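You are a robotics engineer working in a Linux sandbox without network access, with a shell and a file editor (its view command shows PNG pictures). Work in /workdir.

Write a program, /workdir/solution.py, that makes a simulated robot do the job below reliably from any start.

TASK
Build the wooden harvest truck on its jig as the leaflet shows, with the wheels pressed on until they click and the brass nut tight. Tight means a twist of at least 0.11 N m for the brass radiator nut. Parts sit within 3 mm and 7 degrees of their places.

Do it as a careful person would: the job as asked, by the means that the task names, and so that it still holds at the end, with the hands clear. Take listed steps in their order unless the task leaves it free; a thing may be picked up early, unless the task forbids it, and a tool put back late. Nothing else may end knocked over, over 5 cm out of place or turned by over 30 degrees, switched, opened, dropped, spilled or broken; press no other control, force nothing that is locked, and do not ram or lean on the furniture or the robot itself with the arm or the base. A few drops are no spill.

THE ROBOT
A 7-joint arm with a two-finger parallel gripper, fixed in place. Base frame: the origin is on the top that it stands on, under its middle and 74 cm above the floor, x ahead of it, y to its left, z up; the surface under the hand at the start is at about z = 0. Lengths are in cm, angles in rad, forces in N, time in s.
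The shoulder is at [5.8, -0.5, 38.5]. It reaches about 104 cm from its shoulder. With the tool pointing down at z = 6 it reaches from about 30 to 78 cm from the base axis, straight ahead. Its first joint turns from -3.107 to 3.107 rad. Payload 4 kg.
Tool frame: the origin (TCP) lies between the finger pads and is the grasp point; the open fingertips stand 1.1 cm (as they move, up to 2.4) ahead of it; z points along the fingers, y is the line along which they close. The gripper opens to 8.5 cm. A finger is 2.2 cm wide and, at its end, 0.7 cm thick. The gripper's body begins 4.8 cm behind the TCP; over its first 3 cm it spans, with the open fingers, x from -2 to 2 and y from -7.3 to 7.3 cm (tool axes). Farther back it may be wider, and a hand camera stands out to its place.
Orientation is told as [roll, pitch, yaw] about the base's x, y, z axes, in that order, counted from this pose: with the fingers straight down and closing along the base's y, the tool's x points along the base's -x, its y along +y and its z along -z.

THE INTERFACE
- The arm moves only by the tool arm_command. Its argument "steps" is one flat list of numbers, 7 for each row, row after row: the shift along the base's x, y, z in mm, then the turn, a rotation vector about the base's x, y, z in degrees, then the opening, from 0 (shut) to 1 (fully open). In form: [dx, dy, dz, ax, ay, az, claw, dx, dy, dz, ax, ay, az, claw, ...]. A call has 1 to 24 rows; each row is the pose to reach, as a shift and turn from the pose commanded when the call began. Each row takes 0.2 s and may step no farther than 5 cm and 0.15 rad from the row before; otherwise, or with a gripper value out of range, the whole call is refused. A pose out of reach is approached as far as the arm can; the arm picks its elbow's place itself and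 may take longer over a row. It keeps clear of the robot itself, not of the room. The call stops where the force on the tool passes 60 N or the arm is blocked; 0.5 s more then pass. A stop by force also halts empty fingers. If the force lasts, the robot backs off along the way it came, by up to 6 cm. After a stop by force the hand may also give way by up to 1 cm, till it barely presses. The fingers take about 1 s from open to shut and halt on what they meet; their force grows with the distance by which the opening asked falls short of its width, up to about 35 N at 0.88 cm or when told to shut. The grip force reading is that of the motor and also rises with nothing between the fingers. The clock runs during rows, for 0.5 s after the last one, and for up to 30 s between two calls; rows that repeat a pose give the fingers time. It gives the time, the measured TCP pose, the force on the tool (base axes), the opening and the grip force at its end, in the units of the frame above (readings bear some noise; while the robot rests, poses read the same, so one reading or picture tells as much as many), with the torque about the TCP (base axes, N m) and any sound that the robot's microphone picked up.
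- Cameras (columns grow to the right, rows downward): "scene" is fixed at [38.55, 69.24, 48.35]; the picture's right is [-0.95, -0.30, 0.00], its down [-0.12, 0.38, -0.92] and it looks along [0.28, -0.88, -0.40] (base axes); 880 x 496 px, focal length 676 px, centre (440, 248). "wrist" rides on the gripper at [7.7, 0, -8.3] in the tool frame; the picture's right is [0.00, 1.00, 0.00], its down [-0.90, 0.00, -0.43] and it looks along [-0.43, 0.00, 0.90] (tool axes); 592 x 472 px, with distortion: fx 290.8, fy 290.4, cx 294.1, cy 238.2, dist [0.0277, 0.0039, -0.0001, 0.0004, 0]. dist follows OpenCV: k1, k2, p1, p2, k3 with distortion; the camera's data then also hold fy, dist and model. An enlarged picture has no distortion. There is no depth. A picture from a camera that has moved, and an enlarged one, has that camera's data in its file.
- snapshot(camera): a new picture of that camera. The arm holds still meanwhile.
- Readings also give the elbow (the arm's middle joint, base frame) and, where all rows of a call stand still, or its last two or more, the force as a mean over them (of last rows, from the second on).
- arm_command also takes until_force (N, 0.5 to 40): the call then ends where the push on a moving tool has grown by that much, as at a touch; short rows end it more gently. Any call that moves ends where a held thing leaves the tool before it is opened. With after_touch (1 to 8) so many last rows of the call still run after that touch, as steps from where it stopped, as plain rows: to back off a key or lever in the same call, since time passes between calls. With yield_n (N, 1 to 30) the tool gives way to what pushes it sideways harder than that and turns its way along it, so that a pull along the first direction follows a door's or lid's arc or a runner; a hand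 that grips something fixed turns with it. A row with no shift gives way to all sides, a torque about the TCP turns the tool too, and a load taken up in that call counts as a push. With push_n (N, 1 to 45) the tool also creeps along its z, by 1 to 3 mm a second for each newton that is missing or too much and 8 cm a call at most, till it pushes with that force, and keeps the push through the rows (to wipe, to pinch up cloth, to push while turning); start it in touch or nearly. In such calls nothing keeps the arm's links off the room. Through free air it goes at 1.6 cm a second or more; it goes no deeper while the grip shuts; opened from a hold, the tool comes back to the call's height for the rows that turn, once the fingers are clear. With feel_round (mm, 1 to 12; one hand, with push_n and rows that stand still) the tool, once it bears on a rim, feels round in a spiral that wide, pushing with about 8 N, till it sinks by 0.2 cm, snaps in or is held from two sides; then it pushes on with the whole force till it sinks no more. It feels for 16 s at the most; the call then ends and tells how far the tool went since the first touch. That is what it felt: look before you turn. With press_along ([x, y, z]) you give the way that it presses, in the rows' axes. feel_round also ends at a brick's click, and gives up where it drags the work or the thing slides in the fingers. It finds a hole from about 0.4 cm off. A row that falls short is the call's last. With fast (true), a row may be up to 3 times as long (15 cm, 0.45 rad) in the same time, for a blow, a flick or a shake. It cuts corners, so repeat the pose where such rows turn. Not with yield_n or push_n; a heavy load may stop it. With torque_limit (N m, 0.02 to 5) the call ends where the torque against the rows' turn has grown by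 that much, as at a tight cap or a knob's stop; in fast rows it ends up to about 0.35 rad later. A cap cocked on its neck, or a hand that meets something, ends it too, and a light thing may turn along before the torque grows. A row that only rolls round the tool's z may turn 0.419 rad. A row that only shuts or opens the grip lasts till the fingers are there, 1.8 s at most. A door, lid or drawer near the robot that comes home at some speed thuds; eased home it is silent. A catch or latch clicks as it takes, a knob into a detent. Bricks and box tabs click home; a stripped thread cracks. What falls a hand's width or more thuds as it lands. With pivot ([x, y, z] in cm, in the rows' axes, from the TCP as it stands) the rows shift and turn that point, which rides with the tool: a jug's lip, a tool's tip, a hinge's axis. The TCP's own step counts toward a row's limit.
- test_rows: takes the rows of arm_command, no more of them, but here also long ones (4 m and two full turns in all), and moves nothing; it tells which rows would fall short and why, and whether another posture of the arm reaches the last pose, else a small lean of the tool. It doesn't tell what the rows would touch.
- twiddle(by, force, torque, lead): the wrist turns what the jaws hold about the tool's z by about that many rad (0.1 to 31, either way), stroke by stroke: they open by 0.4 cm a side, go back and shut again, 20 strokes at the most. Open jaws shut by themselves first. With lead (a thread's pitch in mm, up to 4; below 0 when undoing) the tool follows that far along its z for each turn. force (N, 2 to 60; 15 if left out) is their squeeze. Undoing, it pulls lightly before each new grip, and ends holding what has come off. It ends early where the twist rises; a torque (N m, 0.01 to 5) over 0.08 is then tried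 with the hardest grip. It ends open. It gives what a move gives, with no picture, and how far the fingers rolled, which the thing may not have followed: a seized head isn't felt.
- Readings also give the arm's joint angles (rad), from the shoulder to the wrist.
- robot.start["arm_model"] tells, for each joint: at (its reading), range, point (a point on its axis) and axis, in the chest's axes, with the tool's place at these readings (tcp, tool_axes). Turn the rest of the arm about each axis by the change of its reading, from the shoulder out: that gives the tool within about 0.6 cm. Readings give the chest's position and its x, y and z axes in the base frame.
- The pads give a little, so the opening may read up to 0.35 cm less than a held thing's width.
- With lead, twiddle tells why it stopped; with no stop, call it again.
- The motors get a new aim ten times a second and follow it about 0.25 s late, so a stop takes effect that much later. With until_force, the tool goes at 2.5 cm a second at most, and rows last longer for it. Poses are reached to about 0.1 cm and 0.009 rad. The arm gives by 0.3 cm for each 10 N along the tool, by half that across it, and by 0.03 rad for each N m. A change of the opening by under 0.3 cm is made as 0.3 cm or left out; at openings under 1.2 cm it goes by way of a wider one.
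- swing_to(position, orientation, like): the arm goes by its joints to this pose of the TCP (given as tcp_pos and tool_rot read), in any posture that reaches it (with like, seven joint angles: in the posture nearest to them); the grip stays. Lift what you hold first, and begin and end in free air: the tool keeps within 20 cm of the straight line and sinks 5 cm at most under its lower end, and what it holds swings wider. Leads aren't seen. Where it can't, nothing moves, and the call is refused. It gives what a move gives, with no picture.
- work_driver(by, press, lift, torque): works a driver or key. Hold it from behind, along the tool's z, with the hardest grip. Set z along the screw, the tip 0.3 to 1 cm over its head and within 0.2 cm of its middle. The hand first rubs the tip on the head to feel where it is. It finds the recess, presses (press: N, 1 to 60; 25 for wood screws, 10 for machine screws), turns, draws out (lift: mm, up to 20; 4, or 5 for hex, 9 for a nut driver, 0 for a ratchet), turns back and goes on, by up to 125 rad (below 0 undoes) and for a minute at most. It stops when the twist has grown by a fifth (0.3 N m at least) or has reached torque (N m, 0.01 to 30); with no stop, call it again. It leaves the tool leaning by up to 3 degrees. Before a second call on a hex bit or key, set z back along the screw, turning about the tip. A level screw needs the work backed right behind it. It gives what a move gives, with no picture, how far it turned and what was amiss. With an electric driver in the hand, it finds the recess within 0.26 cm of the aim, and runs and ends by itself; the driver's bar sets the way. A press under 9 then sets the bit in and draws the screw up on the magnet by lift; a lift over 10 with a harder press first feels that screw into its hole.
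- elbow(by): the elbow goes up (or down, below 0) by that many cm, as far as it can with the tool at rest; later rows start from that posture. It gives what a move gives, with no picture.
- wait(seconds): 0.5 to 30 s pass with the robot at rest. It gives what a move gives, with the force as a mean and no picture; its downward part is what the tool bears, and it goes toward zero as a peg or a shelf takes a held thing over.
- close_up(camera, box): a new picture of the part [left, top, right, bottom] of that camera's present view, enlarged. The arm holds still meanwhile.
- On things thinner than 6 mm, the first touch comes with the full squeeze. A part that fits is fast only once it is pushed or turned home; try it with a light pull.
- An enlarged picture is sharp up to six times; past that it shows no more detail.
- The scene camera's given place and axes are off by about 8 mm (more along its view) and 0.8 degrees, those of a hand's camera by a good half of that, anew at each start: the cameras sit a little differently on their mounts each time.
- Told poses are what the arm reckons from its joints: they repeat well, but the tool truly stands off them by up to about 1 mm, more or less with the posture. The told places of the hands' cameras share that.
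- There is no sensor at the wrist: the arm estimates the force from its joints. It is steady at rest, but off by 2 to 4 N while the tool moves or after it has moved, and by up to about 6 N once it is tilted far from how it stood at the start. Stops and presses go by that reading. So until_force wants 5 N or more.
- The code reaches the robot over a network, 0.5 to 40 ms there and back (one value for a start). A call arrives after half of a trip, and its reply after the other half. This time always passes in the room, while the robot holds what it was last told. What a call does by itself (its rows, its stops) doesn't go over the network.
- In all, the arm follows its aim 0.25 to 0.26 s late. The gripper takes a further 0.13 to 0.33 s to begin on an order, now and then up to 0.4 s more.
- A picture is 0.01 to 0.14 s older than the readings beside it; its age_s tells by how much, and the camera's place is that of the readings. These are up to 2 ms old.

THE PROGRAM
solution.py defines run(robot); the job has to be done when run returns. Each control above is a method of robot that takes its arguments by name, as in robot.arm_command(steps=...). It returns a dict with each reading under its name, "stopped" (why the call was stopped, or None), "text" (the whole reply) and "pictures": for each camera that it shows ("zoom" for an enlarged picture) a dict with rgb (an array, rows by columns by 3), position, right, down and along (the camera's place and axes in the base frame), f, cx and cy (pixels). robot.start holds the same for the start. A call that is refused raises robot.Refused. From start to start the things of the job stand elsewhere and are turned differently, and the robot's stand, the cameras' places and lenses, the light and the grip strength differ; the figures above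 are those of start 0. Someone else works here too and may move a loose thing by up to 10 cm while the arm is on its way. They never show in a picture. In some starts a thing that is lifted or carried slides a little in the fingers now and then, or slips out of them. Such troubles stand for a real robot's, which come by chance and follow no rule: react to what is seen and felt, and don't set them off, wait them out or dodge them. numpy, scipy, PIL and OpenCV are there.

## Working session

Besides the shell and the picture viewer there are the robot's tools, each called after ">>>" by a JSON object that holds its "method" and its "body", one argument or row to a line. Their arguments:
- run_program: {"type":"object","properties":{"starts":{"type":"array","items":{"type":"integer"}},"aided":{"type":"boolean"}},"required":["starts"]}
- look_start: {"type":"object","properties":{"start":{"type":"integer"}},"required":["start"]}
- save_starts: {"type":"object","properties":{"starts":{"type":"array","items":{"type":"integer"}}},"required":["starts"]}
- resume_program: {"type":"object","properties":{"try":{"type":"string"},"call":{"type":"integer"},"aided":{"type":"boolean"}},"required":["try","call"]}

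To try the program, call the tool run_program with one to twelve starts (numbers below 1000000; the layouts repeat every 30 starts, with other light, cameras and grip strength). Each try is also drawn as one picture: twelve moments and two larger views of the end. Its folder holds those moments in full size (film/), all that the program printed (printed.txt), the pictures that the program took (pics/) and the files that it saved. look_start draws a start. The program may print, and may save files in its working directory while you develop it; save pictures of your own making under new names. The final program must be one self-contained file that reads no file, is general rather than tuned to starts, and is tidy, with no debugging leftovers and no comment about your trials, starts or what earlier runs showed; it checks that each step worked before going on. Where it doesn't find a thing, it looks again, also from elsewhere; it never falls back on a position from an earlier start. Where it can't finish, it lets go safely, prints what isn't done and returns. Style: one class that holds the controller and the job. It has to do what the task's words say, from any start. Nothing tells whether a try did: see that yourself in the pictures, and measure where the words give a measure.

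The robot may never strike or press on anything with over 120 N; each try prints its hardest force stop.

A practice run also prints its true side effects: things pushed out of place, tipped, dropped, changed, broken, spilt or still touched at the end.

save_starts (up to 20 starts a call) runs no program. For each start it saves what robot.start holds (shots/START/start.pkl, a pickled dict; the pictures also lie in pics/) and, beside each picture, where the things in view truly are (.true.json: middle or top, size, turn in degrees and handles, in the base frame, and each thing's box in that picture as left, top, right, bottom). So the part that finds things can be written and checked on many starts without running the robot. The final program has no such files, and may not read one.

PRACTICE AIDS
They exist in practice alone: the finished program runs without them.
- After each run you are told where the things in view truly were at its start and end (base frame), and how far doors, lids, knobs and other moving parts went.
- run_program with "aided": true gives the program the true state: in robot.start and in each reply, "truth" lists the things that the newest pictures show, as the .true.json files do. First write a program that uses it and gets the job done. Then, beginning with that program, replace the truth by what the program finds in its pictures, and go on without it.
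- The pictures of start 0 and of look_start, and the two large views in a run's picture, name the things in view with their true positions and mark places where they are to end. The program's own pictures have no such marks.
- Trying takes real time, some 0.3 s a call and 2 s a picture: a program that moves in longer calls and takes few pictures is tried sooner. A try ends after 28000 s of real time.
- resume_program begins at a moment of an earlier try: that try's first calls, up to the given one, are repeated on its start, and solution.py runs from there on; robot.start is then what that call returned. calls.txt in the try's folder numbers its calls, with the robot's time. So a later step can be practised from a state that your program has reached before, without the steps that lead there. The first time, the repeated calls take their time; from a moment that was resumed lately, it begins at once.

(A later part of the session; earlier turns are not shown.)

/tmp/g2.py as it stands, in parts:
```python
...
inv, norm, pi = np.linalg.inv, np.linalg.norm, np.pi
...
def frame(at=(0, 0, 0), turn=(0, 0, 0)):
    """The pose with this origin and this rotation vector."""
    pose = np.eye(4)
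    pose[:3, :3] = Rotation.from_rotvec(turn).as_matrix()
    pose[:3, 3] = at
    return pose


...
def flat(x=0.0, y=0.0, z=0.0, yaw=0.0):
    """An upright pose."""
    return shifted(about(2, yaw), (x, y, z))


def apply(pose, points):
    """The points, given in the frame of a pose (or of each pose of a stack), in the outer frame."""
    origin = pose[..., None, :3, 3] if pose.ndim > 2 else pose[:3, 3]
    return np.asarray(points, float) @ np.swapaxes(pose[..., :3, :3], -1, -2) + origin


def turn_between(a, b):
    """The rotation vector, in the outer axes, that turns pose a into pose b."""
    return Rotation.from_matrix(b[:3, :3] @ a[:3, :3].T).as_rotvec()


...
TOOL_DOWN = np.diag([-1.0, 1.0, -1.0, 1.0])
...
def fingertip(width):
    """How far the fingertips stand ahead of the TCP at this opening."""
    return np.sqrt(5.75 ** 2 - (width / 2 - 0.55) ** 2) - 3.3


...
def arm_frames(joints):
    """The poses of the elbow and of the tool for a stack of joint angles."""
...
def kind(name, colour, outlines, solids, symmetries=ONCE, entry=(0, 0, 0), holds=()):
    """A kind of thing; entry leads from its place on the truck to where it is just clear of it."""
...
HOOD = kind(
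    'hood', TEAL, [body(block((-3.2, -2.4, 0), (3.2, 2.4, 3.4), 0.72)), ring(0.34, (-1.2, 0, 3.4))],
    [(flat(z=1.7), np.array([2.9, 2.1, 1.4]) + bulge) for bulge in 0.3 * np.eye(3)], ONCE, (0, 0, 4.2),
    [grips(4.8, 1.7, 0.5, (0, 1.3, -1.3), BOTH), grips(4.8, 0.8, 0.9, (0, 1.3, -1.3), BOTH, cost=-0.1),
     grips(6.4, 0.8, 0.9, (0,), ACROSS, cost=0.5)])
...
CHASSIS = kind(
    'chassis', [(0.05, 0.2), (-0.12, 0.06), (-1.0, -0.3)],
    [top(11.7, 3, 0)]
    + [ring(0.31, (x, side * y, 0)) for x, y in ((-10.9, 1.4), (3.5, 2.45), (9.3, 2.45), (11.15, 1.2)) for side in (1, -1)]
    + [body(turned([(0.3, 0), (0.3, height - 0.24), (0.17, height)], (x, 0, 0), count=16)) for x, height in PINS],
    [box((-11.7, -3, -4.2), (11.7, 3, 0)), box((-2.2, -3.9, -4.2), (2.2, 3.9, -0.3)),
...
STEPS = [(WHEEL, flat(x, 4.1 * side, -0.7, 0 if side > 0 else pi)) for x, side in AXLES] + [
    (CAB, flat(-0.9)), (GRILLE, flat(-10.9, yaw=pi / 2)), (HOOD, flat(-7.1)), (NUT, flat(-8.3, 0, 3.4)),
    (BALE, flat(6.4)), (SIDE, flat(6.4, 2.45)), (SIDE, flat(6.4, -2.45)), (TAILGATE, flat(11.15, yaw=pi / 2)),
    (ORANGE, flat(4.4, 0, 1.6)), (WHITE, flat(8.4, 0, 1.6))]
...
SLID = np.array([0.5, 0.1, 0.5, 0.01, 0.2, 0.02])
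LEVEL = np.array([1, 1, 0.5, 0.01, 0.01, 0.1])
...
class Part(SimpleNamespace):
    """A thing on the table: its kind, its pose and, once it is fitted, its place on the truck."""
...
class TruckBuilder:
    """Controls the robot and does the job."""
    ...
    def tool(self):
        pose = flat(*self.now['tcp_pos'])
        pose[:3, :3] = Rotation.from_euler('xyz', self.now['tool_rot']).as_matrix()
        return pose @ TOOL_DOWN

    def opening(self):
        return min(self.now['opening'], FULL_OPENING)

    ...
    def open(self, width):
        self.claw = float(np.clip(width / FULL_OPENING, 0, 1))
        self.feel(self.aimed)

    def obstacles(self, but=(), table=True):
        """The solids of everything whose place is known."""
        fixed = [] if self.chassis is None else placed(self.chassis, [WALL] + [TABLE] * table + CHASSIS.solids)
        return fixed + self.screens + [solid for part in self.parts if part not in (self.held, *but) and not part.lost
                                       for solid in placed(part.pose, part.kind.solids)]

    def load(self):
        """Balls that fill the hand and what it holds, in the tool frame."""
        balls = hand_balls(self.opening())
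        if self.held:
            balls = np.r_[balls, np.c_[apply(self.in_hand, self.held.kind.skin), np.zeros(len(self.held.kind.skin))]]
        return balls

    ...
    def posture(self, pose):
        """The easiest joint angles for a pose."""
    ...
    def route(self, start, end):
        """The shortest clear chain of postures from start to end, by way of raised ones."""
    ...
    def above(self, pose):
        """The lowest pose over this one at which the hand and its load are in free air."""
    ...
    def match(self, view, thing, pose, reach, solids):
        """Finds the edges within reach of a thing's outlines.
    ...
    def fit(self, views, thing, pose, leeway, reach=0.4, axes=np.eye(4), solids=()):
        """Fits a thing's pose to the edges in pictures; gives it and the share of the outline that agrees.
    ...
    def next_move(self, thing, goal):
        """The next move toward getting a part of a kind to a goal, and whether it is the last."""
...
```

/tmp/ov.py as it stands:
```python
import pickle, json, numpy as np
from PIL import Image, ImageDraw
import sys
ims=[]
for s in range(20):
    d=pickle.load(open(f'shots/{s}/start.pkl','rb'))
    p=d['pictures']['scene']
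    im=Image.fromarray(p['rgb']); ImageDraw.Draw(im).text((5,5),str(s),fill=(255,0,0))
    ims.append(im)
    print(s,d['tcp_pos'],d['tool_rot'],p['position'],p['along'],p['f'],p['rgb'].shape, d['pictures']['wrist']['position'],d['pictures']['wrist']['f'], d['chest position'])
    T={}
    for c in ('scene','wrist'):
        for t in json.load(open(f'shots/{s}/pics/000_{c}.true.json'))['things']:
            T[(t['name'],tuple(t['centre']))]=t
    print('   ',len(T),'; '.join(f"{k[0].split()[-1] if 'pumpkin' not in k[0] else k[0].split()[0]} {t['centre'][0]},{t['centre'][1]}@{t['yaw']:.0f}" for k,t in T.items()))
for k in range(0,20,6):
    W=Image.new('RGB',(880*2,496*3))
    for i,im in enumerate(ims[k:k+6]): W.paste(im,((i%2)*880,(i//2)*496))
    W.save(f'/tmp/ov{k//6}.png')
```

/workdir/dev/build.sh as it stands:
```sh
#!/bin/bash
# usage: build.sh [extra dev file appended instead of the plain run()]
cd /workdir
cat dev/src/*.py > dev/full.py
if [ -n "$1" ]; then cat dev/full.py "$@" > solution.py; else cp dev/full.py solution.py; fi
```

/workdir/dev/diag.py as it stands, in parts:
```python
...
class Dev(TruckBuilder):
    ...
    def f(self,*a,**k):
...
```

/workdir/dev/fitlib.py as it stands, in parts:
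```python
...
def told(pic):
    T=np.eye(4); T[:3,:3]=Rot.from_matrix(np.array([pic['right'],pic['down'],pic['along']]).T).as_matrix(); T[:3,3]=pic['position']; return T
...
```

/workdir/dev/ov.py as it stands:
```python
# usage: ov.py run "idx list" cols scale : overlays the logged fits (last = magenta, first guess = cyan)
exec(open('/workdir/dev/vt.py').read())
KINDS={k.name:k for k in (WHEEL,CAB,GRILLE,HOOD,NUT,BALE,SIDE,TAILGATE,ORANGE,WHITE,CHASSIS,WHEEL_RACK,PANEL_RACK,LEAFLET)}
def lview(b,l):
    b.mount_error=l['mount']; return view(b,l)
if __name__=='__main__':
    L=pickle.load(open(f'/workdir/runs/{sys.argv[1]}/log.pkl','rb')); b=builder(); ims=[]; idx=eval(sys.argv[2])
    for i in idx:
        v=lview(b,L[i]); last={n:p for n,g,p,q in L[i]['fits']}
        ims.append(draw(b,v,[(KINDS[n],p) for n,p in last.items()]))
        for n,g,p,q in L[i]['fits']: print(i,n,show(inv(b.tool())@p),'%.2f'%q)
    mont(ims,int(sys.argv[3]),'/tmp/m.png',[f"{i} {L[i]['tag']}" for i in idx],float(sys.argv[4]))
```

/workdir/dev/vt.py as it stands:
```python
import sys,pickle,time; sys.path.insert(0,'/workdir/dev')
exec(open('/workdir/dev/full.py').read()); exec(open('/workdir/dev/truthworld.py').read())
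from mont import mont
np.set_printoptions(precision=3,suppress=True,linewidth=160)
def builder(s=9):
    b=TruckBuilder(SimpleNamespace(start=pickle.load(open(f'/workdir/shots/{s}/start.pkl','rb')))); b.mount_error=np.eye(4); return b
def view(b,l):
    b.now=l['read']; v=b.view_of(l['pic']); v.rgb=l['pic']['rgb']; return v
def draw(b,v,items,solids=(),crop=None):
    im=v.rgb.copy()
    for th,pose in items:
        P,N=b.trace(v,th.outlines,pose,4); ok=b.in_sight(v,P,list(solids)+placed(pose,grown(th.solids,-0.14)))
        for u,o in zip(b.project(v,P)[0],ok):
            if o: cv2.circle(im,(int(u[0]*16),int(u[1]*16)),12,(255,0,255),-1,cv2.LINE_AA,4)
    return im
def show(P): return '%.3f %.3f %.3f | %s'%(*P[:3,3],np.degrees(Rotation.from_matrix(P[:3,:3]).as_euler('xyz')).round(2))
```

View /workdir/runs/014_start5/film.png

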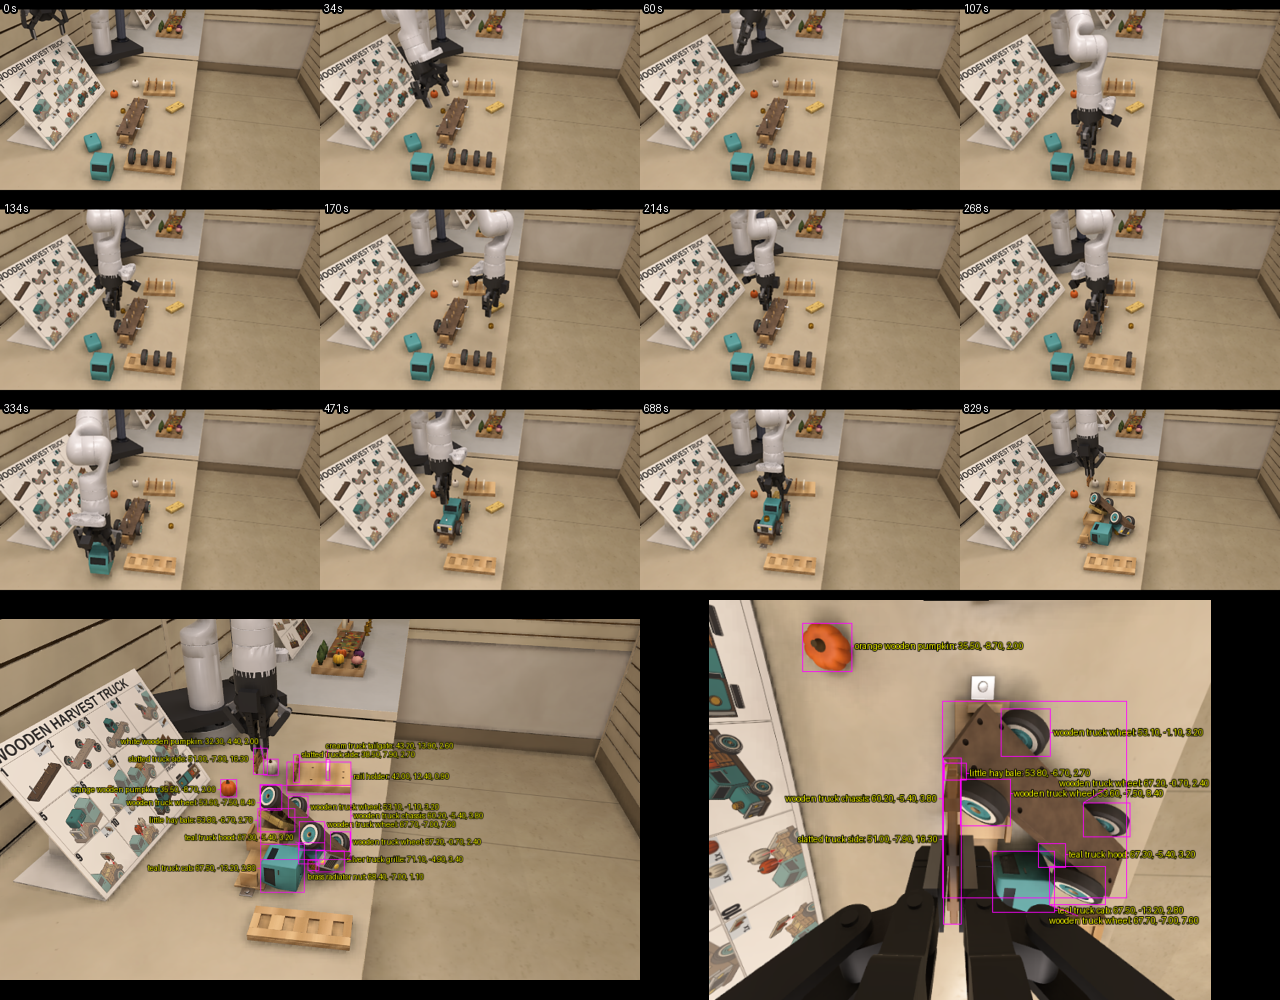

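```bash
cd /workdir && awk '/pick bale/,/pick side/' runs/014_start5/diag.txt | cut -c1-200 | head -36
```

```text
[281 657] pick bale cost 0.8 w 3.8 tilt 0/0
[286 668]   fit 88 bale [ 0.27  0.44 -0.08] [ 0.  -0.2  0. ] q 1.00
[288 671]   fit 89 bale [ 0.06  0.02 -0.  ] [ 0. -0.  0.] q 0.98
[293 676]   fit 90 bale [-0.03  0.01 -0.  ] [0.1 0.  0.1] q 0.98
[293 676] insert bale cost 0.1 w 3.8 tilt 0/0
[297 685]   fit 91 bale [-0.01  0.02 -0.01] [-0.1  0.   0. ] q 0.96
[298 685]   fit 92 chassis [-0.01  0.    0.06] [0.1 0.1 0.1] q 0.88
[300 688]   fit 93 bale [0.01 0.01 0.08] [ 0.   2.9 -0.1] q 0.99
[300 688]   fit 93 bale [ 0.37  0.01 -0.68] [-0.   2.7 -0. ] q 0.98
[301 688]   fit 94 chassis [0.02 0.01 0.03] [0.1 0.1 0. ] q 0.87
[302 690] push_home  home [54.48 -7.83  6.87]
[303 693]     arm_command [54.54 -7.81  9.16] F [-0.7 -0.8  0.4] op 3.8 
[304 696]     arm_command [54.56 -7.82  8.05] F [ 0.7 -1.4  0.2] op 3.8 stopped in row 15: the force on the tool changed by as much as was ask
[306 698]   fit 95 bale [ 0.03  0.02 -0.02] [-0.1  2.6 -0.4] q 0.70
[306 698]   fit 95 bale [ 0.4   0.   -0.86] [ 0.  -3.8  0. ] q 0.85
[307 698]   fit 96 chassis [-0.11  0.14  0.23] [ 0.1  0.  -0.1] q 0.31
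[307 698] SETBACK in insert the truck is not where it was at [54.46, -7.84, 10.3] op 3.8
[307 698] recover 
[309 704] insert bale cost 0.1 w 3.8 tilt 1/1
[312 706]   fit 97 bale [-0.02  0.08 -0.06] [-0.1 -2.  -0.2] q 0.44
[312 706]   fit 97 bale [ 0.53 -0.   -1.52] [  0.2 -22.    0.1] q 1.00
[313 706]   fit 98 chassis [ 0.12 -0.03  0.09] [-0.   0.  -0.1] q 0.14
[313 706] SETBACK in insert the truck is not where it was at [54.36, -7.71, 16.14] op 3.8
[313 706] recover 
[315 711] insert bale cost 0.7 w 3.8 tilt 23/23
[318 716]   fit 99 bale [-0.01 -0.11 -0.01] [-0.1 -0.6  0.3] q 0.49
[318 716]   fit 99 bale [ 0.91 -0.   -1.54] [  0.1 -26.8   0.1] q 0.99
[319 716]   fit 100 chassis [-0.05 -0.01  0.12] [0.1 0.1 0.1] q 0.17
[319 716] SETBACK in insert the truck is not where it was at [53.83, -7.2, 16.15] op 3.8
[319 716] recover 
[321 720] insert bale cost 2.3 w 3.8 tilt 50/50
[323 729]     swing_to [53.78 -4.55 14.86] F [-0.3 -1.4 -0.6] op 0.0 stopped: the held thing left the tool; the commanded pose is now the measured one
[323 729] SETBACK in insert the held thing left the tool; the commanded pose is now the measured one at [53.78, -4.55, 14.86] op 0.0
[323 729] recover 
[335 745]   TRUTH teal truck hood [67.3, -5.4, 3.2] yaw -178.0 tilt 141 [0.2, 6.2]
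[335 745]   TRUTH teal truck cab [67.5, -13.2, 2.8] yaw -137.0 tilt 90 [0.0, 5.6]
```

```bash
cd /workdir && python dev/ov.py 014_start5 "[91,93,95,92,94,96]" 3 0.85
```

```text
91 bale -2.282 0.017 2.690 | [-179.9    -0.   -179.96] 0.96
93 bale -2.216 0.013 2.786 | [180.    -2.86 179.93] 0.99
93 bale -2.261 0.012 2.825 | [-180.     -2.69  179.96] 0.98
95 bale -2.194 0.038 2.800 | [-179.88   -5.29  179.51] 0.70
95 bale -2.309 0.016 2.762 | [179.96   1.11 179.98] 0.85
92 chassis 4.152 -0.001 11.892 | [-179.88   -0.3  -179.88] 0.88
94 chassis 4.098 0.010 5.960 | [-179.98    0.1  -179.84] 0.87
96 chassis 4.431 0.134 5.728 | [-179.9    -2.82 -179.79] 0.31
```

View /tmp/m.png

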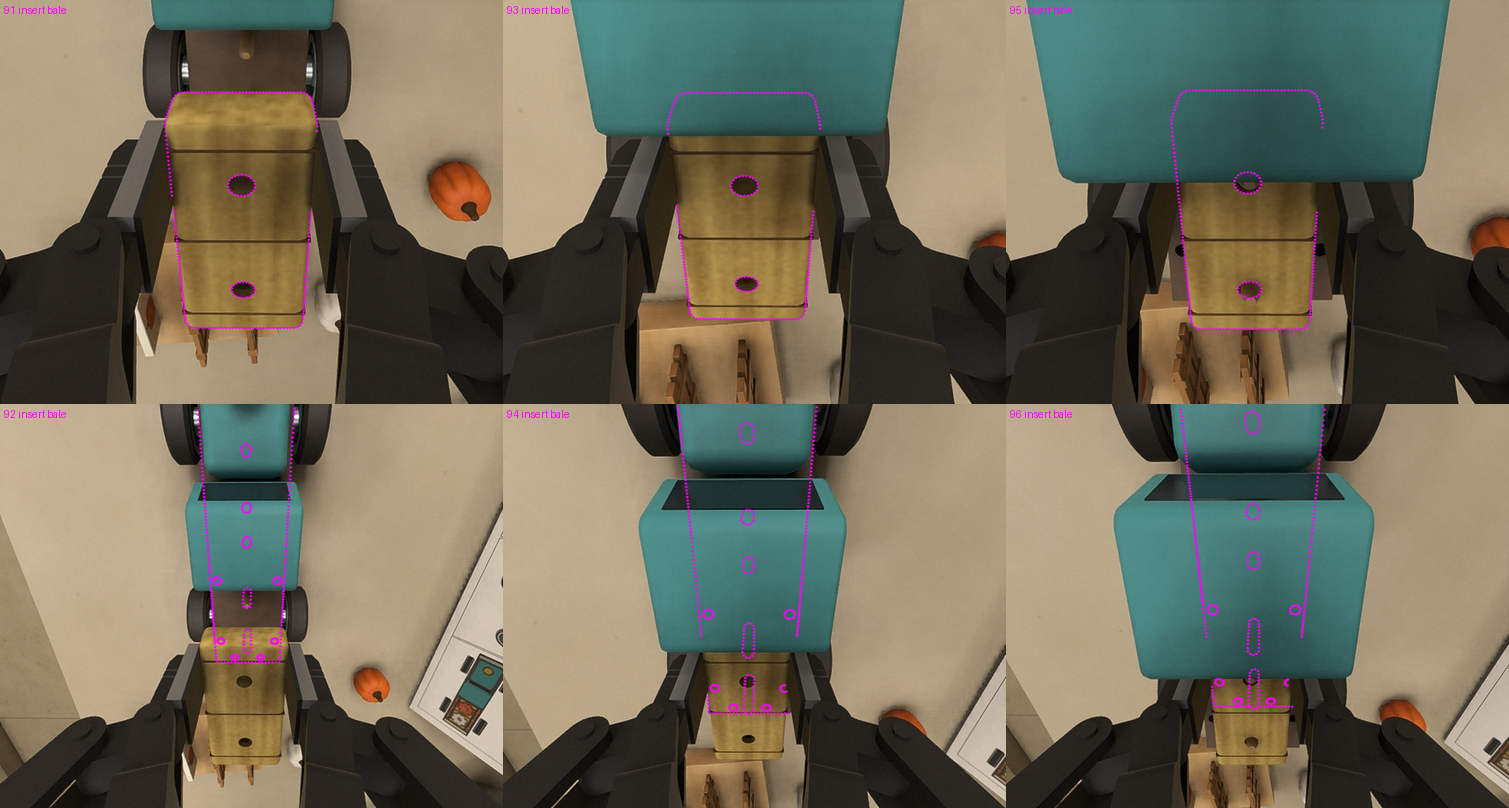

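```bash
cd /workdir && cat > dev/slides.py <<'EOF'
# free in-hand fits for every close-up with a held part; prints the runs of pictures where the part moved
exec(open('/workdir/dev/ov.py').read().split("if __name__")[0])
for r in sys.argv[1:]:
    L=pickle.load(open(f'/workdir/runs/{r}/log.pkl','rb')); b=builder(); seq=[]
    def flush():
        if seq and max(max(abs(d[0]),abs(d[1]),abs(d[2])/12) for _,_,d,_ in seq)>0.1: print(r,seq[0][1],' | '.join('%d: %.2f %.2f %.1f q%.2f'%(i,*d,q) for i,_,d,q in seq[:5]))
        seq.clear()
    for i,l in enumerate(L):
        if not l['held']: flush(); continue
        if not any(n==l['held'] for n,*_ in l['fits']): continue
        v=lview(b,l); b.chassis=l['chassis']; b.screens=l['screens']; th=KINDS[l['held']]; tool=b.tool()
        b.parts=[Part(kind=KINDS[n],pose=p,place=pl,lost=lo) for n,p,pl,lo in l['state']]
        if not seq: first=l['in_hand']
        sol=b.obstacles([x for x in b.parts if x.kind is th and x.place is None],table=False)
        p,q=b.fit([v],th,[f for f in l['fits'] if f[0]==th.name][-1][2],SLID,0.25,tool,sol); h=inv(tool)@p
        pad=np.array([0,0,fingertip(b.opening())-0.7]); d=apply(h@inv(first),pad)-pad
        seq.append((i,th.name,(d[0],d[2],np.degrees(turn_between(first,h)[1])),q))
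    flush()
EOF
python dev/slides.py 014_start1 014_start2 014_start4 014_start5 014_start9 014_start12 014_start13 014_start14 013_start3 013_start6 | cut -c1-220
for s in 4 12; do grep -B7 -A9 "held thing left" runs/014_start$s/diag.txt | cut -c1-170 | grep -v "fit.*chassis" | head -24; done
```

```text
014_start1 cab 55: 0.05 -0.12 -0.1 q0.98 | 56: -0.00 -0.01 0.2 q0.83 | 58: 0.07 -0.16 -0.2 q0.90
014_start1 grille 63: 0.01 -0.11 0.2 q0.94 | 64: 0.00 -0.06 -0.9 q0.92 | 66: 0.01 -0.10 -0.0 q0.93
014_start1 nut 99: 0.08 -0.14 0.1 q0.96 | 100: 0.08 -0.14 0.1 q0.97 | 102: 0.09 -0.15 0.1 q0.98
014_start1 side 115: 0.10 -0.17 0.6 q0.76 | 116: 0.07 -0.16 0.6 q0.77 | 118: 0.11 -0.22 1.0 q0.74
014_start1 side 123: 0.03 -0.11 0.3 q0.71 | 124: 0.13 -0.23 1.1 q0.72 | 126: 0.20 -0.30 1.1 q0.74
014_start1 tailgate 131: 0.11 -0.26 1.0 q0.85 | 132: 0.11 -0.24 0.8 q0.83 | 134: 0.13 -0.28 1.1 q0.91
014_start1 orange pumpkin 143: 0.08 -0.14 -0.7 q0.91 | 144: 0.10 -0.16 -0.5 q0.91 | 146: 0.10 -0.18 -1.1 q0.94
014_start1 white pumpkin 151: 0.11 -0.14 -0.4 q0.85 | 152: 0.15 -0.21 -1.1 q0.90 | 154: 0.15 -0.21 -1.1 q0.89
014_start2 grille 62: 0.14 -0.12 -0.1 q0.83 | 63: 0.04 -0.01 -0.4 q0.83 | 65: 0.07 -0.05 -0.1 q0.93
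014_start2 hood 70: 0.71 0.95 2.4 q0.77
014_start4 grille 62: 0.07 -0.12 -0.1 q0.92 | 63: 0.13 -0.26 1.5 q0.85 | 65: 0.09 -0.18 0.7 q0.93 | 67: 0.09 -0.19 0.7 q0.91 | 69: 0.10 -0.19 0.7 q0.91
014_start4 nut 104: 0.13 -0.26 0.2 q0.97 | 105: 0.14 -0.26 0.2 q0.96
014_start4 nut 108: 0.12 0.75 0.1 q0.98
014_start4 nut 113: 0.05 -0.28 -0.4 q0.99
014_start4 side 133: 0.11 -0.20 0.3 q0.78 | 134: 0.16 -0.31 1.4 q0.71 | 136: 0.55 -0.81 3.3 q0.69 | 138: 1.43 -1.75 12.5 q0.56
014_start5 nut 30: 0.06 -0.09 -0.1 q0.99 | 31: 0.08 -0.11 0.0 q0.98
014_start5 grille 66: 0.02 -0.06 0.0 q0.89 | 67: 0.04 0.67 -1.9 q0.96 | 69: 0.03 0.66 -1.5 q0.90
014_start5 nut 82: 0.08 -0.15 0.1 q0.98 | 83: 0.06 -0.13 0.0 q0.98 | 85: 0.05 -0.11 -0.1 q0.98
014_start5 bale 90: -0.02 -0.01 0.0 q0.99 | 91: -0.02 -0.01 -0.0 q0.96 | 93: -0.04 0.01 2.7 q0.98 | 95: -0.04 0.13 -1.2 q0.85 | 97: 0.04 0.28 -23.3 q0.99
014_start9 cab 60: -0.06 0.17 0.3 q0.98 | 61: -0.06 0.17 0.3 q0.94 | 63: -0.02 0.08 0.2 q1.00
014_start9 grille 68: -0.01 -0.03 -0.5 q0.98 | 69: 0.03 -0.03 -1.7 q0.97 | 71: 0.01 -0.03 -0.6 q0.96
014_start9 nut 84: 0.10 -0.17 0.5 q0.98 | 85: 0.09 -0.15 0.5 q0.97 | 87: 0.09 -0.14 0.6 q0.98
014_start9 side 100: 0.08 -0.19 1.2 q0.67 | 101: 0.11 -0.22 1.5 q0.69 | 103: 0.09 -0.17 0.8 q0.69
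014_start9 side 108: 0.09 -0.13 0.4 q0.70 | 109: 0.18 -0.32 2.1 q0.62 | 111: 0.16 -0.27 1.7 q0.66
014_start9 tailgate 116: 0.07 -0.11 0.8 q0.83 | 117: 0.09 -0.13 0.6 q0.92 | 119: 0.09 -0.12 0.6 q0.94
014_start12 side 102: 0.07 -0.10 0.6 q0.76 | 103: 0.09 -0.08 0.1 q0.72 | 105: 0.10 -0.11 0.5 q0.74
014_start13 nut 84: 0.07 -0.14 -1.2 q0.96 | 85: 0.06 -0.12 -1.3 q0.97
014_start13 side 104: 0.01 -0.06 0.4 q0.71 | 105: 0.00 -0.05 0.2 q0.71 | 107: -0.00 0.35 0.2 q0.73 | 109: 0.00 0.35 0.0 q0.74
014_start13 side 114: 0.04 -0.08 0.3 q0.74 | 115: 0.04 -0.06 0.2 q0.72 | 117: 0.09 -0.14 0.7 q0.74
014_start13 tailgate 122: 0.10 -0.19 1.2 q0.80 | 123: 0.10 -0.15 0.1 q0.87 | 125: 0.11 -0.16 0.2 q0.89 | 127: 0.12 -0.18 0.2 q0.83
014_start13 white pumpkin 140: -0.04 0.06 -1.7 q0.86 | 141: 0.02 -0.01 -1.4 q0.91 | 143: 0.02 -0.01 -1.4 q0.89
014_start14 cab 65: 0.03 -0.12 -0.2 q0.86 | 66: 0.01 0.01 1.1 q0.87 | 68: 0.04 -0.14 -0.3 q0.96
014_start14 grille 73: 0.06 -0.09 0.3 q0.95 | 74: 0.07 -0.09 0.2 q0.93 | 76: 0.12 -0.24 -1.0 q0.97 | 78: 0.07 -0.10 0.3 q0.93
014_start14 nut 95: 0.09 -0.14 0.1 q0.99 | 96: 0.07 -0.12 0.1 q0.99 | 98: 0.07 -0.12 0.0 q0.98
014_start14 side 111: 0.04 -0.08 0.1 q0.76 | 112: 0.05 -0.11 0.3 q0.74 | 114: 0.34 -0.50 1.7 q0.74
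014_start14 side 119: 0.04 -0.08 0.4 q0.79 | 120: 0.05 -0.14 0.9 q0.72 | 122: 0.57 -0.74 2.1 q0.82
014_start14 tailgate 127: 0.12 -0.31 1.3 q0.78 | 128: 0.10 -0.21 -0.1 q0.86 | 130: 0.19 -0.44 -1.7 q0.85
014_start14 orange pumpkin 135: 0.06 -0.12 -0.6 q0.91 | 136: 0.04 -0.11 -0.6 q0.92 | 138: 0.06 -0.13 -0.7 q0.91
014_start14 white pumpkin 143: 0.11 -0.17 -1.9 q0.93 | 144: 0.10 -0.15 -1.8 q0.91 | 146: 0.10 -0.14 -1.6 q0.90
013_start3 grille 57: 0.05 -0.04 -0.0 q0.96 | 58: 0.06 -0.08 0.6 q0.92 | 60: 0.07 -0.10 0.8 q1.00
013_start3 side 89: 0.05 -0.07 0.0 q0.76 | 90: 0.08 -0.10 0.3 q0.65 | 92: 0.21 -0.29 1.4 q0.71
013_start3 side 96: 0.03 -0.08 0.1 q0.79 | 97: 0.26 -0.46 2.1 q0.66 | 99: 0.65 -0.92 3.2 q0.71 | 100: 0.23 -0.39 1.7 q0.69 | 102: 0.37 -0.53 1.6 q0.70
013_start3 tailgate 106: 0.04 -0.10 -0.1 q0.84 | 107: 0.24 -0.90 -4.5 q0.73 | 109: 0.18 -0.48 -0.8 q0.73 | 110: 0.13 -0.34 -1.0 q0.72 | 111: 1.09 -0.62 -34.7 q0.76
013_start6 grille 62: 0.01 -0.01 0.2 q0.97 | 63: 0.18 0.09 -9.8 q0.94 | 65: 0.02 -0.00 -0.9 q0.95
013_start6 side 100: 0.05 -0.08 0.1 q0.75 | 101: -0.01 -0.29 3.9 q0.60 | 103: 0.01 -0.01 -0.0 q0.76
013_start6 tailgate 107: 0.11 -0.20 2.0 q0.83 | 108: 0.10 -0.17 0.5 q0.75 | 110: 0.11 -0.14 1.0 q0.87
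013_start6 orange pumpkin 114: -0.01 0.05 -0.8 q0.90 | 115: -0.08 0.13 -0.5 q0.93 | 117: -0.01 0.04 -0.8 q0.89
[318 454]     arm_command [56.31  2.57  2.72] F [-1.1  0.9 -1.5] op 2.09 
[320 458] pick nut cost 0.0 w 2.1 tilt 0/0
[324 468]   fit 106 nut [ 0.25 -0.68 -0.  ] [-0.   0.  16.5] q 0.98
[326 470]   fit 107 nut [ 0.   -0.03 -0.  ] [ 0.1 -0.  19.5] q 0.97
[331 476]   fit 108 nut [-0.04 -0.01 -0.04] [ 0.1 -1.  -0. ] q 0.24
[331 476]   fit 108 nut [ 0.49 -0.07 -0.01] [ 0.4 -0.1  0.3] q 0.99
[331 476] insert nut cost 0.1 w 2.1 tilt 0/0
[332 481]     swing_to [57.97  0.38  9.98] F [-1.9 -0.5 -0.6] op 0.0 stopped: the held thing left the tool; the commanded pose is now the measured one
[332 481] SETBACK in insert the held thing left the tool; the commanded pose is now the measured one at [57.97, 0.38, 9.98] op 0.0
[332 481] recover 
[338 488]   find 109 nut 63.28 0.64 -0.39|0.0 -0.0 -48.5 0.79
[339 488]   fit 110 nut [-0.03  0.03 -0.02] [ 2.   0.  -4.1] q 0.91
[339 488]   TRUTH brass radiator nut [63.0, 0.6, 0.9] yaw -135.0 tilt 0 [0.0, 1.7]
[339 488] pick nut cost 0.2 w 2.1 tilt 0/0
[343 496]   fit 111 nut [ 0.14 -0.39 -0.  ] [-0.2  0.1 75. ] q 0.97
[345 499]   fit 112 nut [-0.15 -0.19 -0.  ] [-0.1  0.2 84.6] q 0.97
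[350 506]   fit 113 nut [-0.06 -0.06 -0.14] [-0.1 -0.6  0. ] q 0.99
[350 506] insert nut cost 0.1 w 2.1 tilt 1/1
[351 509]     swing_to [60.77 -0.19  5.95] F [-1.9  2.  -0.7] op 0.0 stopped: the held thing left the tool; the commanded pose is now the measured one
[351 509] SETBACK in insert the held thing left the tool; the commanded pose is now the measured one at [60.77, -0.19, 5.95] op 0.0
[351 509] recover 
[357 518]   find 114 nut 59.27 3.45 -0.39|-0.0 0.0 174.2 0.58
[358 518]   fit 115 nut [0.06 0.01 0.03] [-0.4 -0.1  0.8] q 0.57
[361 521]   find 116 nut 59.42 3.59 -0.40|0.0 0.0 5.4 0.76
[248 395]     arm_command [47.97 15.43 10.29] F [ 0.8  0.  -2.1] op 4.81 
[249 401]     arm_command [47.97 15.44  8.01] F [ 0.3 -0.5 -0.7] op 4.81 
[252 404]   fit 79 hood [-0.01 -0.01 -0.08] [-0.1  0.6 -0.1] q 0.93
[252 404] pick nut cost 0.1 w 2.1 tilt 0/0
[257 411]   fit 80 nut [-0.18 -0.52 -0.01] [ 0.  -0.  -6.2] q 0.97
[259 414]   fit 81 nut [-0.   -0.01 -0.  ] [ 0.1  0.  19.8] q 0.99
[263 419]     arm_command [41.98 23.13  4.38] F [ 0.4  0.3 -0.1] op 0.0 stopped in row 1: the held thing left the tool; the commanded pose is 
[263 419] SETBACK in pick stopped in row 1: the held thing left the tool; the commanded pose is now the measured one at [41.98, 23.13, 4.38] op 0.0
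[263 419] recover 
[269 428]   find 82 nut 41.50 22.99 -0.06|0.0 -0.0 -109.4 0.71
[270 428]   fit 83 nut [ 0.01 -0.01  0.  ] [-2.2 -0.   4.7] q 1.00
[270 428]   TRUTH brass radiator nut [41.5, 22.9, 0.9] yaw -145.0 tilt 0 [0.0, 1.7]
[270 428] pick nut cost 0.1 w 2.1 tilt 0/0
[274 441]   fit 84 nut [0.18 0.5  0.  ] [ -0.1   0.1 -27.8] q 0.99
[276 444]   fit 85 nut [-0.04 -0.   -0.02] [ 0.   0.  13.4] q 0.98
[281 449]   fit 86 nut [ 0.01  0.01 -0.02] [ 0.  0. -0.] q 0.98
[281 449] insert nut cost 0.1 w 2.1 tilt 0/0
--
[391 770]   fit 123 tailgate [ 0.04  0.02 -0.06] [ 0.3 -0.1 -0.2] q 1.00
[391 770] pick orange pumpkin cost 3.1 w 3.5 tilt 40/40
[395 781]   fit 124 orange pumpkin [0.42 0.03 0.35] [-0.2  0.   0.3] q 0.84
[397 784]   fit 125 orange pumpkin [-0.01  0.   -0.02] [-1.2 -0.   1.4] q 0.81
[402 790]   fit 126 orange pumpkin [0.02 0.   0.  ] [ 0.  -0.2  0. ] q 0.83
[402 790] put_down orange pumpkin cost 1.2 w 3.4 tilt 40/40
```

```bash
cd /workdir && for d in runs/01[34]_*; do echo $d $(tail -1 $d/diag.txt) "views:" $(awk '/calibrate/,/leaflet/' $d/diag.txt | grep chassis | sed 's/.*q //'); done; sed -n 1,12p runs/014_start4/diag.txt | cut -c1-120; grep -A12 "put_down orange" runs/014_start12/diag.txt | cut -c1-200 | head -30;  grep -B8 -A3 "not where\|falls short" runs/014_start13/diag.txt | cut -c1-200 | head -40
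```

```text
runs/013_start3 [434 872] END real 1036 s chassis 46.02 29.07 4.18|0.0 0.0 -135.0 views: 0.98 0.99 0.94 0.97 0.97 0.97
runs/013_start6 [421 810] END real 978 s chassis 45.78 13.35 4.32|0.2 0.3 45.0 views: 0.98 0.96 0.98 0.96 0.93 0.99
runs/014_start1 [510 990] END real 1181 s chassis 50.28 -3.61 4.12|0.1 0.1 134.9 views: 0.94 0.97 0.88 0.96 0.97 0.95
runs/014_start11 [21 21] END real 38 s chassis False views:
runs/014_start12 [445 855] END real 1038 s chassis 52.97 20.49 4.15|0.3 0.0 44.2 views: 0.98 1.00 0.98 0.98 0.96 0.99
runs/014_start13 [459 874] END real 1071 s chassis 48.10 32.90 4.22|0.2 0.4 179.0 views: 0.98 0.99 0.92 0.98 0.96 0.96
runs/014_start14 [455 872] END real 1039 s chassis 48.12 -7.10 4.14|-0.0 0.2 179.7 views: 0.98 0.99 0.97 0.98 0.97 0.97
runs/014_start15 [20 24] END real 37 s chassis False views:
runs/014_start16 [21 21] END real 31 s chassis False views:
runs/014_start2 [245 405] END real 484 s chassis 53.07 -12.04 4.23|-0.0 0.1 179.9 views: 0.97 0.98 0.94 0.97 0.93 0.97
runs/014_start4 [429 631] END real 734 s chassis 53.23 -12.00 4.00|-0.1 0.1 180.0 views: 0.97 0.97 0.92 0.96 0.95 0.95
runs/014_start5 [424 829] END real 1074 s chassis 57.33 -10.68 4.14|0.1 0.2 135.3 views: 0.97 1.00 0.93 0.99 0.91 0.97
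runs/014_start7 [20 18] END real 33 s chassis False views:
runs/014_start9 [430 836] END real 1059 s chassis 53.00 13.35 4.19|0.2 0.0 44.3 views: 0.98 0.95 0.96 0.99 0.92 0.97
[4 6]   find 0 chassis 53.26 -11.75 4.19|-0.2 -0.0 -180.0 0.57
[5 6]   fit 1 chassis [-0.37  0.43  0.64] [-0.  -0.2  0.1] q 0.82
[5 6] calibrate 
[8 12]   fit 2 chassis [-0.04  0.65 -0.67] [-0.3  0.1  0. ] q 0.97
[11 18]   fit 3 chassis [ 0.28  0.98 -0.57] [-0.2  0.4 -0. ] q 0.97
[14 23]   fit 4 chassis [ 0.43  0.87 -0.68] [ 0.2  0.1 -0.1] q 0.92
[17 31]   fit 5 chassis [ 0.83  0.65 -0.65] [0.2 0.2 0. ] q 0.96
[20 39]   fit 6 chassis [ 0.79  0.2  -0.72] [ 0.2 -0.1  0. ] q 0.95
[23 44]   fit 7 chassis [ 0.35 -0.08 -0.72] [ 0.2  0.1 -0.1] q 0.95
[26 49]   fit 8 leaflet [ 0.95 -0.49  0.46] [ 0.8  0.  -2.7] q 0.81
[29 52]   find 9 panel rack 31.89 -10.97 -0.42|0.0 0.0 8.7 0.56
[30 52]   fit 10 panel rack [-0.29  0.22 -0.19] [-77.2   0.1 162.4] q 0.89
[402 790] put_down orange pumpkin cost 1.2 w 3.4 tilt 40/40
[404 798]     swing_to [58.6   5.3  11.46] F [-1.7 -0.1 -2.4] op 0.0 stopped: the held thing left the tool; the commanded pose is now the measured one
[404 798] SETBACK in put_down the held thing left the tool; the commanded pose is now the measured one at [58.6, 5.3, 11.46] op 0.0
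[404 798] recover 
[410 806]   find 127 orange pumpkin 63.09 14.45 -0.15|-0.0 -0.0 -113.1 0.52
[411 806]   fit 128 orange pumpkin [-0.04  0.01 -0.02] [-9.7  0.  20.3] q 0.53
[414 809]   find 129 orange pumpkin 63.06 14.19 -0.15|-0.0 -0.0 12.9 0.41
[415 809]   fit 130 orange pumpkin [0.19 0.05 0.09] [ 2.8 -0.  -5.9] q 0.52
[418 813]   find 131 orange pumpkin 63.45 14.43 -0.15|-0.0 0.0 80.5 0.48
[419 813]   fit 132 orange pumpkin [ 0.02 -0.21  0.01] [ 3.2  0.  -6.8] q 0.59
[419 813]   TRUTH orange wooden pumpkin [63.1, 14.7, 1.8] yaw -5.0 tilt 92 [-0.8, 4.4]
[419 813]   TRUTH white wooden pumpkin [54.2, 44.6, 2.0] yaw -163.0 tilt 0 [0.0, 3.9]
[419 813] pick white pumpkin cost 0.0 w 3.5 tilt 0/0
[207 334]   fit 66 chassis [ 0.01 -0.   -0.11] [ 0.1 -0.  -0. ] q 0.93
[208 335] push_home  home [59.   32.91  7.9 ]
[209 339]     arm_command [59.02 32.94  8.06] F [-0.2 -2.4  0.9] op 0.8 stopped in row 16: the force on the tool changed by as much as was ask
[212 343]   fit 67 chassis [-0.04 -0.03 -0.02] [ 0.1 -0.1 -0. ] q 0.82
[212 343]   fit 67 grille [-0.05 -0.02  0.03] [-0.4 -0.3  0.5] q 0.98
[212 343] pick hood cost 0.1 w 4.8 tilt 0/0
[216 349]   fit 68 hood [ 0.02  0.53 -0.04] [-0.  -0.1 -0. ] q 1.00
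[218 351]   fit 69 hood [0. 0. 0.] [0. 0. 0.] q 0.00
[218 351] SETBACK in pick the hood is not where it was at [51.8, 47.89, 6.35] op 6.4
[218 351] recover 
[224 358]   find 70 hood 42.34 49.88 -0.04|-0.0 0.0 -44.1 1.04
[225 358]   fit 71 hood [0.3  0.63 0.15] [  77.1   -0.  -162.4] q 1.00
--
[246 389]     arm_command [55.25 32.99 10.43] F [ 0.6 -2.  -0.5] op 4.8 
[247 394]     arm_command [55.24 32.94  8.11] F [-0.7 -1.5 -0.7] op 4.8 
[250 398]   fit 79 chassis [-0.01  0.02  0.01] [-0.1 -0.   0. ] q 0.68
[250 398]   fit 79 hood [ 0.02  0.02 -0.05] [-0.2  1.9  0.1] q 0.99
[250 398] pick nut cost 1.9 w 2.1 tilt 24/24
[254 404]   fit 80 nut [ 0.43 -0.12  0.19] [-8.7 -0.  19.5] q 0.99
[256 407]   fit 81 nut [0.03 0.03 0.01] [-27.7   0.   62.1] q 0.95
[257 409]     arm_command [78.44 41.69  4.59] F [-2.2 -2.2 -2. ] op 3.64 out of reach, approached as far as the arm can: row 4 (row 4: joint 4 at its end (1 is at the shoulder); short by 0.4 cm and 0.
[257 409] SETBACK in pick the arm falls short at [78.44, 41.69, 4.59] op 3.64
[257 409] recover 
[260 414] pick nut cost 1.9 w 2.1 tilt 24/24
[264 419]   fit 82 nut [ 0.49 -0.12  0.22] [  8.5  -0.1 -19.2] q 1.00
```

```bash
cd /workdir
cat > /tmp/c.py <<'EOF'
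exec(open('/workdir/dev/ov.py').read().split("if __name__")[0])
for r in sys.argv[1:]:
    L=pickle.load(open(f'/workdir/runs/{r}/log.pkl','rb')); b=builder(); V=[];M=[]
    for l in L:
        if l['tag'].startswith('calib'):
            v=lview(b,l); p,q=b.fit([v],CHASSIS,l['fits'][0][2],LEVEL,0.2); V.append(v); M.append(b.match(v,CHASSIS,p,0.06,[])); C=l['chassis']
    out=r
    for mode in ('free','level','level+f'):
        def misses(x):
            e=frame(x[:3],x[3:6]); ch=C@(frame(x[6:9],x[9:12]) if mode=='free' else flat(x[6],x[7],0,x[11])); s=np.array([1+x[12]*(mode=='level+f')]*2+[1])
            return np.concatenate([(apply(inv(v.told@e)@ch,m.points)*s*m.planes).sum(1) for v,m in zip(V,M)]+[x*1e-3])
        R=least_squares(misses,np.zeros(13),loss='soft_l1',f_scale=0.03); x=R.x
        out+=' | %s mz %.2f dz %.2f f %.4f rms %.3f'%(mode,x[2],x[8],x[12],R.fun.std())
    print(out)
EOF
python /tmp/c.py 014_start1 014_start2 014_start4 014_start5 014_start9 014_start12 014_start13 014_start14 013_start3 013_start6
awk '/pick hood/,0' runs/014_start2/diag.txt | head -12 | cut -c1-200
cat > /tmp/s.py <<'EOF'
exec(open('/workdir/dev/ov.py').read().split("if __name__")[0])
def restore(b,l):
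    b.now=l['read']; b.aimed=b.tool(); b.mount_error=l['mount']; b.chassis=l['chassis']; b.screens=l['screens']
    b.parts=[Part(kind=KINDS[n],pose=p,place=pl,lost=lo) for n,p,pl,lo in l['state']]
    b.held=next((p for p in b.parts if p.kind.name==l['held'] and p.place is None),None); b.in_hand=b.gripped=l['in_hand']
L=pickle.load(open('/workdir/runs/014_start2/log.pkl','rb')); b=builder(); restore(b,L[-1]); b.in_hand=inv(b.tool())@L[-1]['fits'][-1][2]
plan,last=b.next_move(HOOD,b.chassis@STEPS[6][1]); print(last,plan.cost,show(plan.leave))
t=b.above(plan.leave); q0=np.array(b.now['joint angles']); r=b.route(q0,b.posture(t)); print(q0); print(r); print(arm_frames(r)[1][:,:3,3], b.tool()[:3,3])
EOF
python /tmp/s.py
```

```text
014_start1 | free mz -0.45 dz -0.08 f 0.0000 rms 0.020 | level mz -0.52 dz 0.00 f 0.0000 rms 0.021 | level+f mz -0.23 dz -0.00 f -0.0133 rms 0.021
014_start2 | free mz -0.29 dz 0.04 f 0.0000 rms 0.019 | level mz -0.25 dz 0.00 f 0.0000 rms 0.020 | level+f mz -0.11 dz 0.00 f -0.0069 rms 0.020
014_start4 | free mz -0.55 dz -0.20 f 0.0000 rms 0.031 | level mz -0.75 dz 0.00 f 0.0000 rms 0.035 | level+f mz 0.56 dz -0.00 f -0.0600 rms 0.034
014_start5 | free mz 0.64 dz -0.06 f 0.0000 rms 0.019 | level mz 0.59 dz 0.00 f 0.0000 rms 0.020 | level+f mz 0.97 dz 0.00 f -0.0184 rms 0.020
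014_start9 | free mz -0.34 dz -0.01 f 0.0000 rms 0.020 | level mz -0.34 dz 0.00 f 0.0000 rms 0.020 | level+f mz -0.37 dz -0.00 f 0.0013 rms 0.020
014_start12 | free mz -0.33 dz -0.06 f 0.0000 rms 0.020 | level mz -0.38 dz 0.00 f 0.0000 rms 0.021 | level+f mz -0.17 dz 0.00 f -0.0096 rms 0.020
014_start13 | free mz 0.20 dz 0.02 f 0.0000 rms 0.018 | level mz 0.23 dz 0.00 f 0.0000 rms 0.019 | level+f mz 0.36 dz 0.00 f -0.0061 rms 0.019
014_start14 | free mz -0.01 dz -0.06 f 0.0000 rms 0.019 | level mz -0.07 dz 0.00 f 0.0000 rms 0.019 | level+f mz 0.15 dz 0.00 f -0.0104 rms 0.019
013_start3 | free mz 0.02 dz -0.02 f 0.0000 rms 0.019 | level mz -0.00 dz 0.00 f 0.0000 rms 0.019 | level+f mz 0.40 dz -0.00 f -0.0190 rms 0.019
013_start6 | free mz -0.95 dz 0.12 f 0.0000 rms 0.025 | level mz -0.83 dz 0.00 f 0.0000 rms 0.026 | level+f mz -0.33 dz 0.00 f -0.0221 rms 0.026
[208 330] pick hood cost 3.0 w 4.8 tilt 40/40
[212 345]   fit 68 hood [-0.1   0.55  0.15] [0.1 0.1 0.1] q 1.00
[214 348]   fit 69 hood [ 0.01 -0.   -0.03] [ 0.1  0.  -0. ] q 1.00
[219 354]   fit 70 hood [-0.04  0.04 -0.03] [-0.1 -0.4 -0. ] q 0.29
[219 354]   fit 70 hood [1.09 0.03 0.07] [ 0.1  4.4 -0.1] q 0.65
[219 354] put_down hood cost 1.3 w 4.8 tilt 44/44
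[219 354] SETBACK in put_down it found no way there; nothing moved at [94.18, -18.1, 6.87] op 4.8
[219 354] recover 
[221 360] put_down hood cost 1.3 w 4.8 tilt 44/44
[221 360] SETBACK in put_down it found no way there; nothing moved at [94.14, -18.11, 8.54] op 4.8
[221 360] recover 
[223 364] put_down hood cost 1.3 w 4.8 tilt 44/44
False 1.2939227606595975 71.143 1.619 5.089 | [179.8   44.43 -90.09]
[-0.155  1.489 -0.148  0.461  0.621  0.592  2.435]
[[-0.209  1.184  0.     0.577 -0.131  1.257  0.712]
 [-0.3    1.381  0.     0.733 -0.749  1.379 -0.986]]
[[ 78.944 -11.403  18.   ]
 [ 71.143   1.619   8.089]] [ 94.18 -18.1    6.87]
```

```bash
cd /workdir && grep -n "" runs/014_start2/calls.txt | sed -n '214,224p'; cat > /tmp/exp.py <<'EOF'

def run(robot):
    np.set_printoptions(precision=3,suppress=True,linewidth=170)
    b=TruckBuilder(robot); q0=np.array(b.now['joint angles']); print('start',q0,b.now['tcp_pos'],b.now['opening'])
    A=np.array([-0.209,1.184,0,0.577,-0.131,1.257,0.712]); B=np.array([-0.3,1.381,0.,0.733,-0.749,1.379,-0.986])
    def go(q,like=True):
        P=arm_frames(q)[1]; ang=Rotation.from_matrix((P@TOOL_DOWN)[:3,:3]).as_euler('xyz')
        try:
            r=robot.swing_to(position=P[:3,3].tolist(),orientation=ang.tolist(),**(dict(like=q.tolist()) if like else {})); print('ok',P[:3,3],q,'->',np.array(r['joint angles']),r['stopped']); return True
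        except robot.Refused as e: print('refused',P[:3,3],q,like,e)
    for q in (A,q0+0.5*(A-q0),q0+0.25*(A-q0)):
        if go(q) or go(q,False): break
    go(A); go(B) or go(B,False) or go((A+B)/2); go(B)
EOF
dev/build.sh /tmp/exp.py
```

```text
214:214 348.1 s close_up
215:215 350.0 s arm_command
216:216 351.9 s arm_command
217:217 353.4 s arm_command
218:218 354.3 s arm_command
219:219 354.3 s close_up
220:220 359.1 s wait
221:221 360.2 s arm_command
222:222 363.0 s wait
223:223 364.1 s arm_command
224:224 366.8 s wait
```

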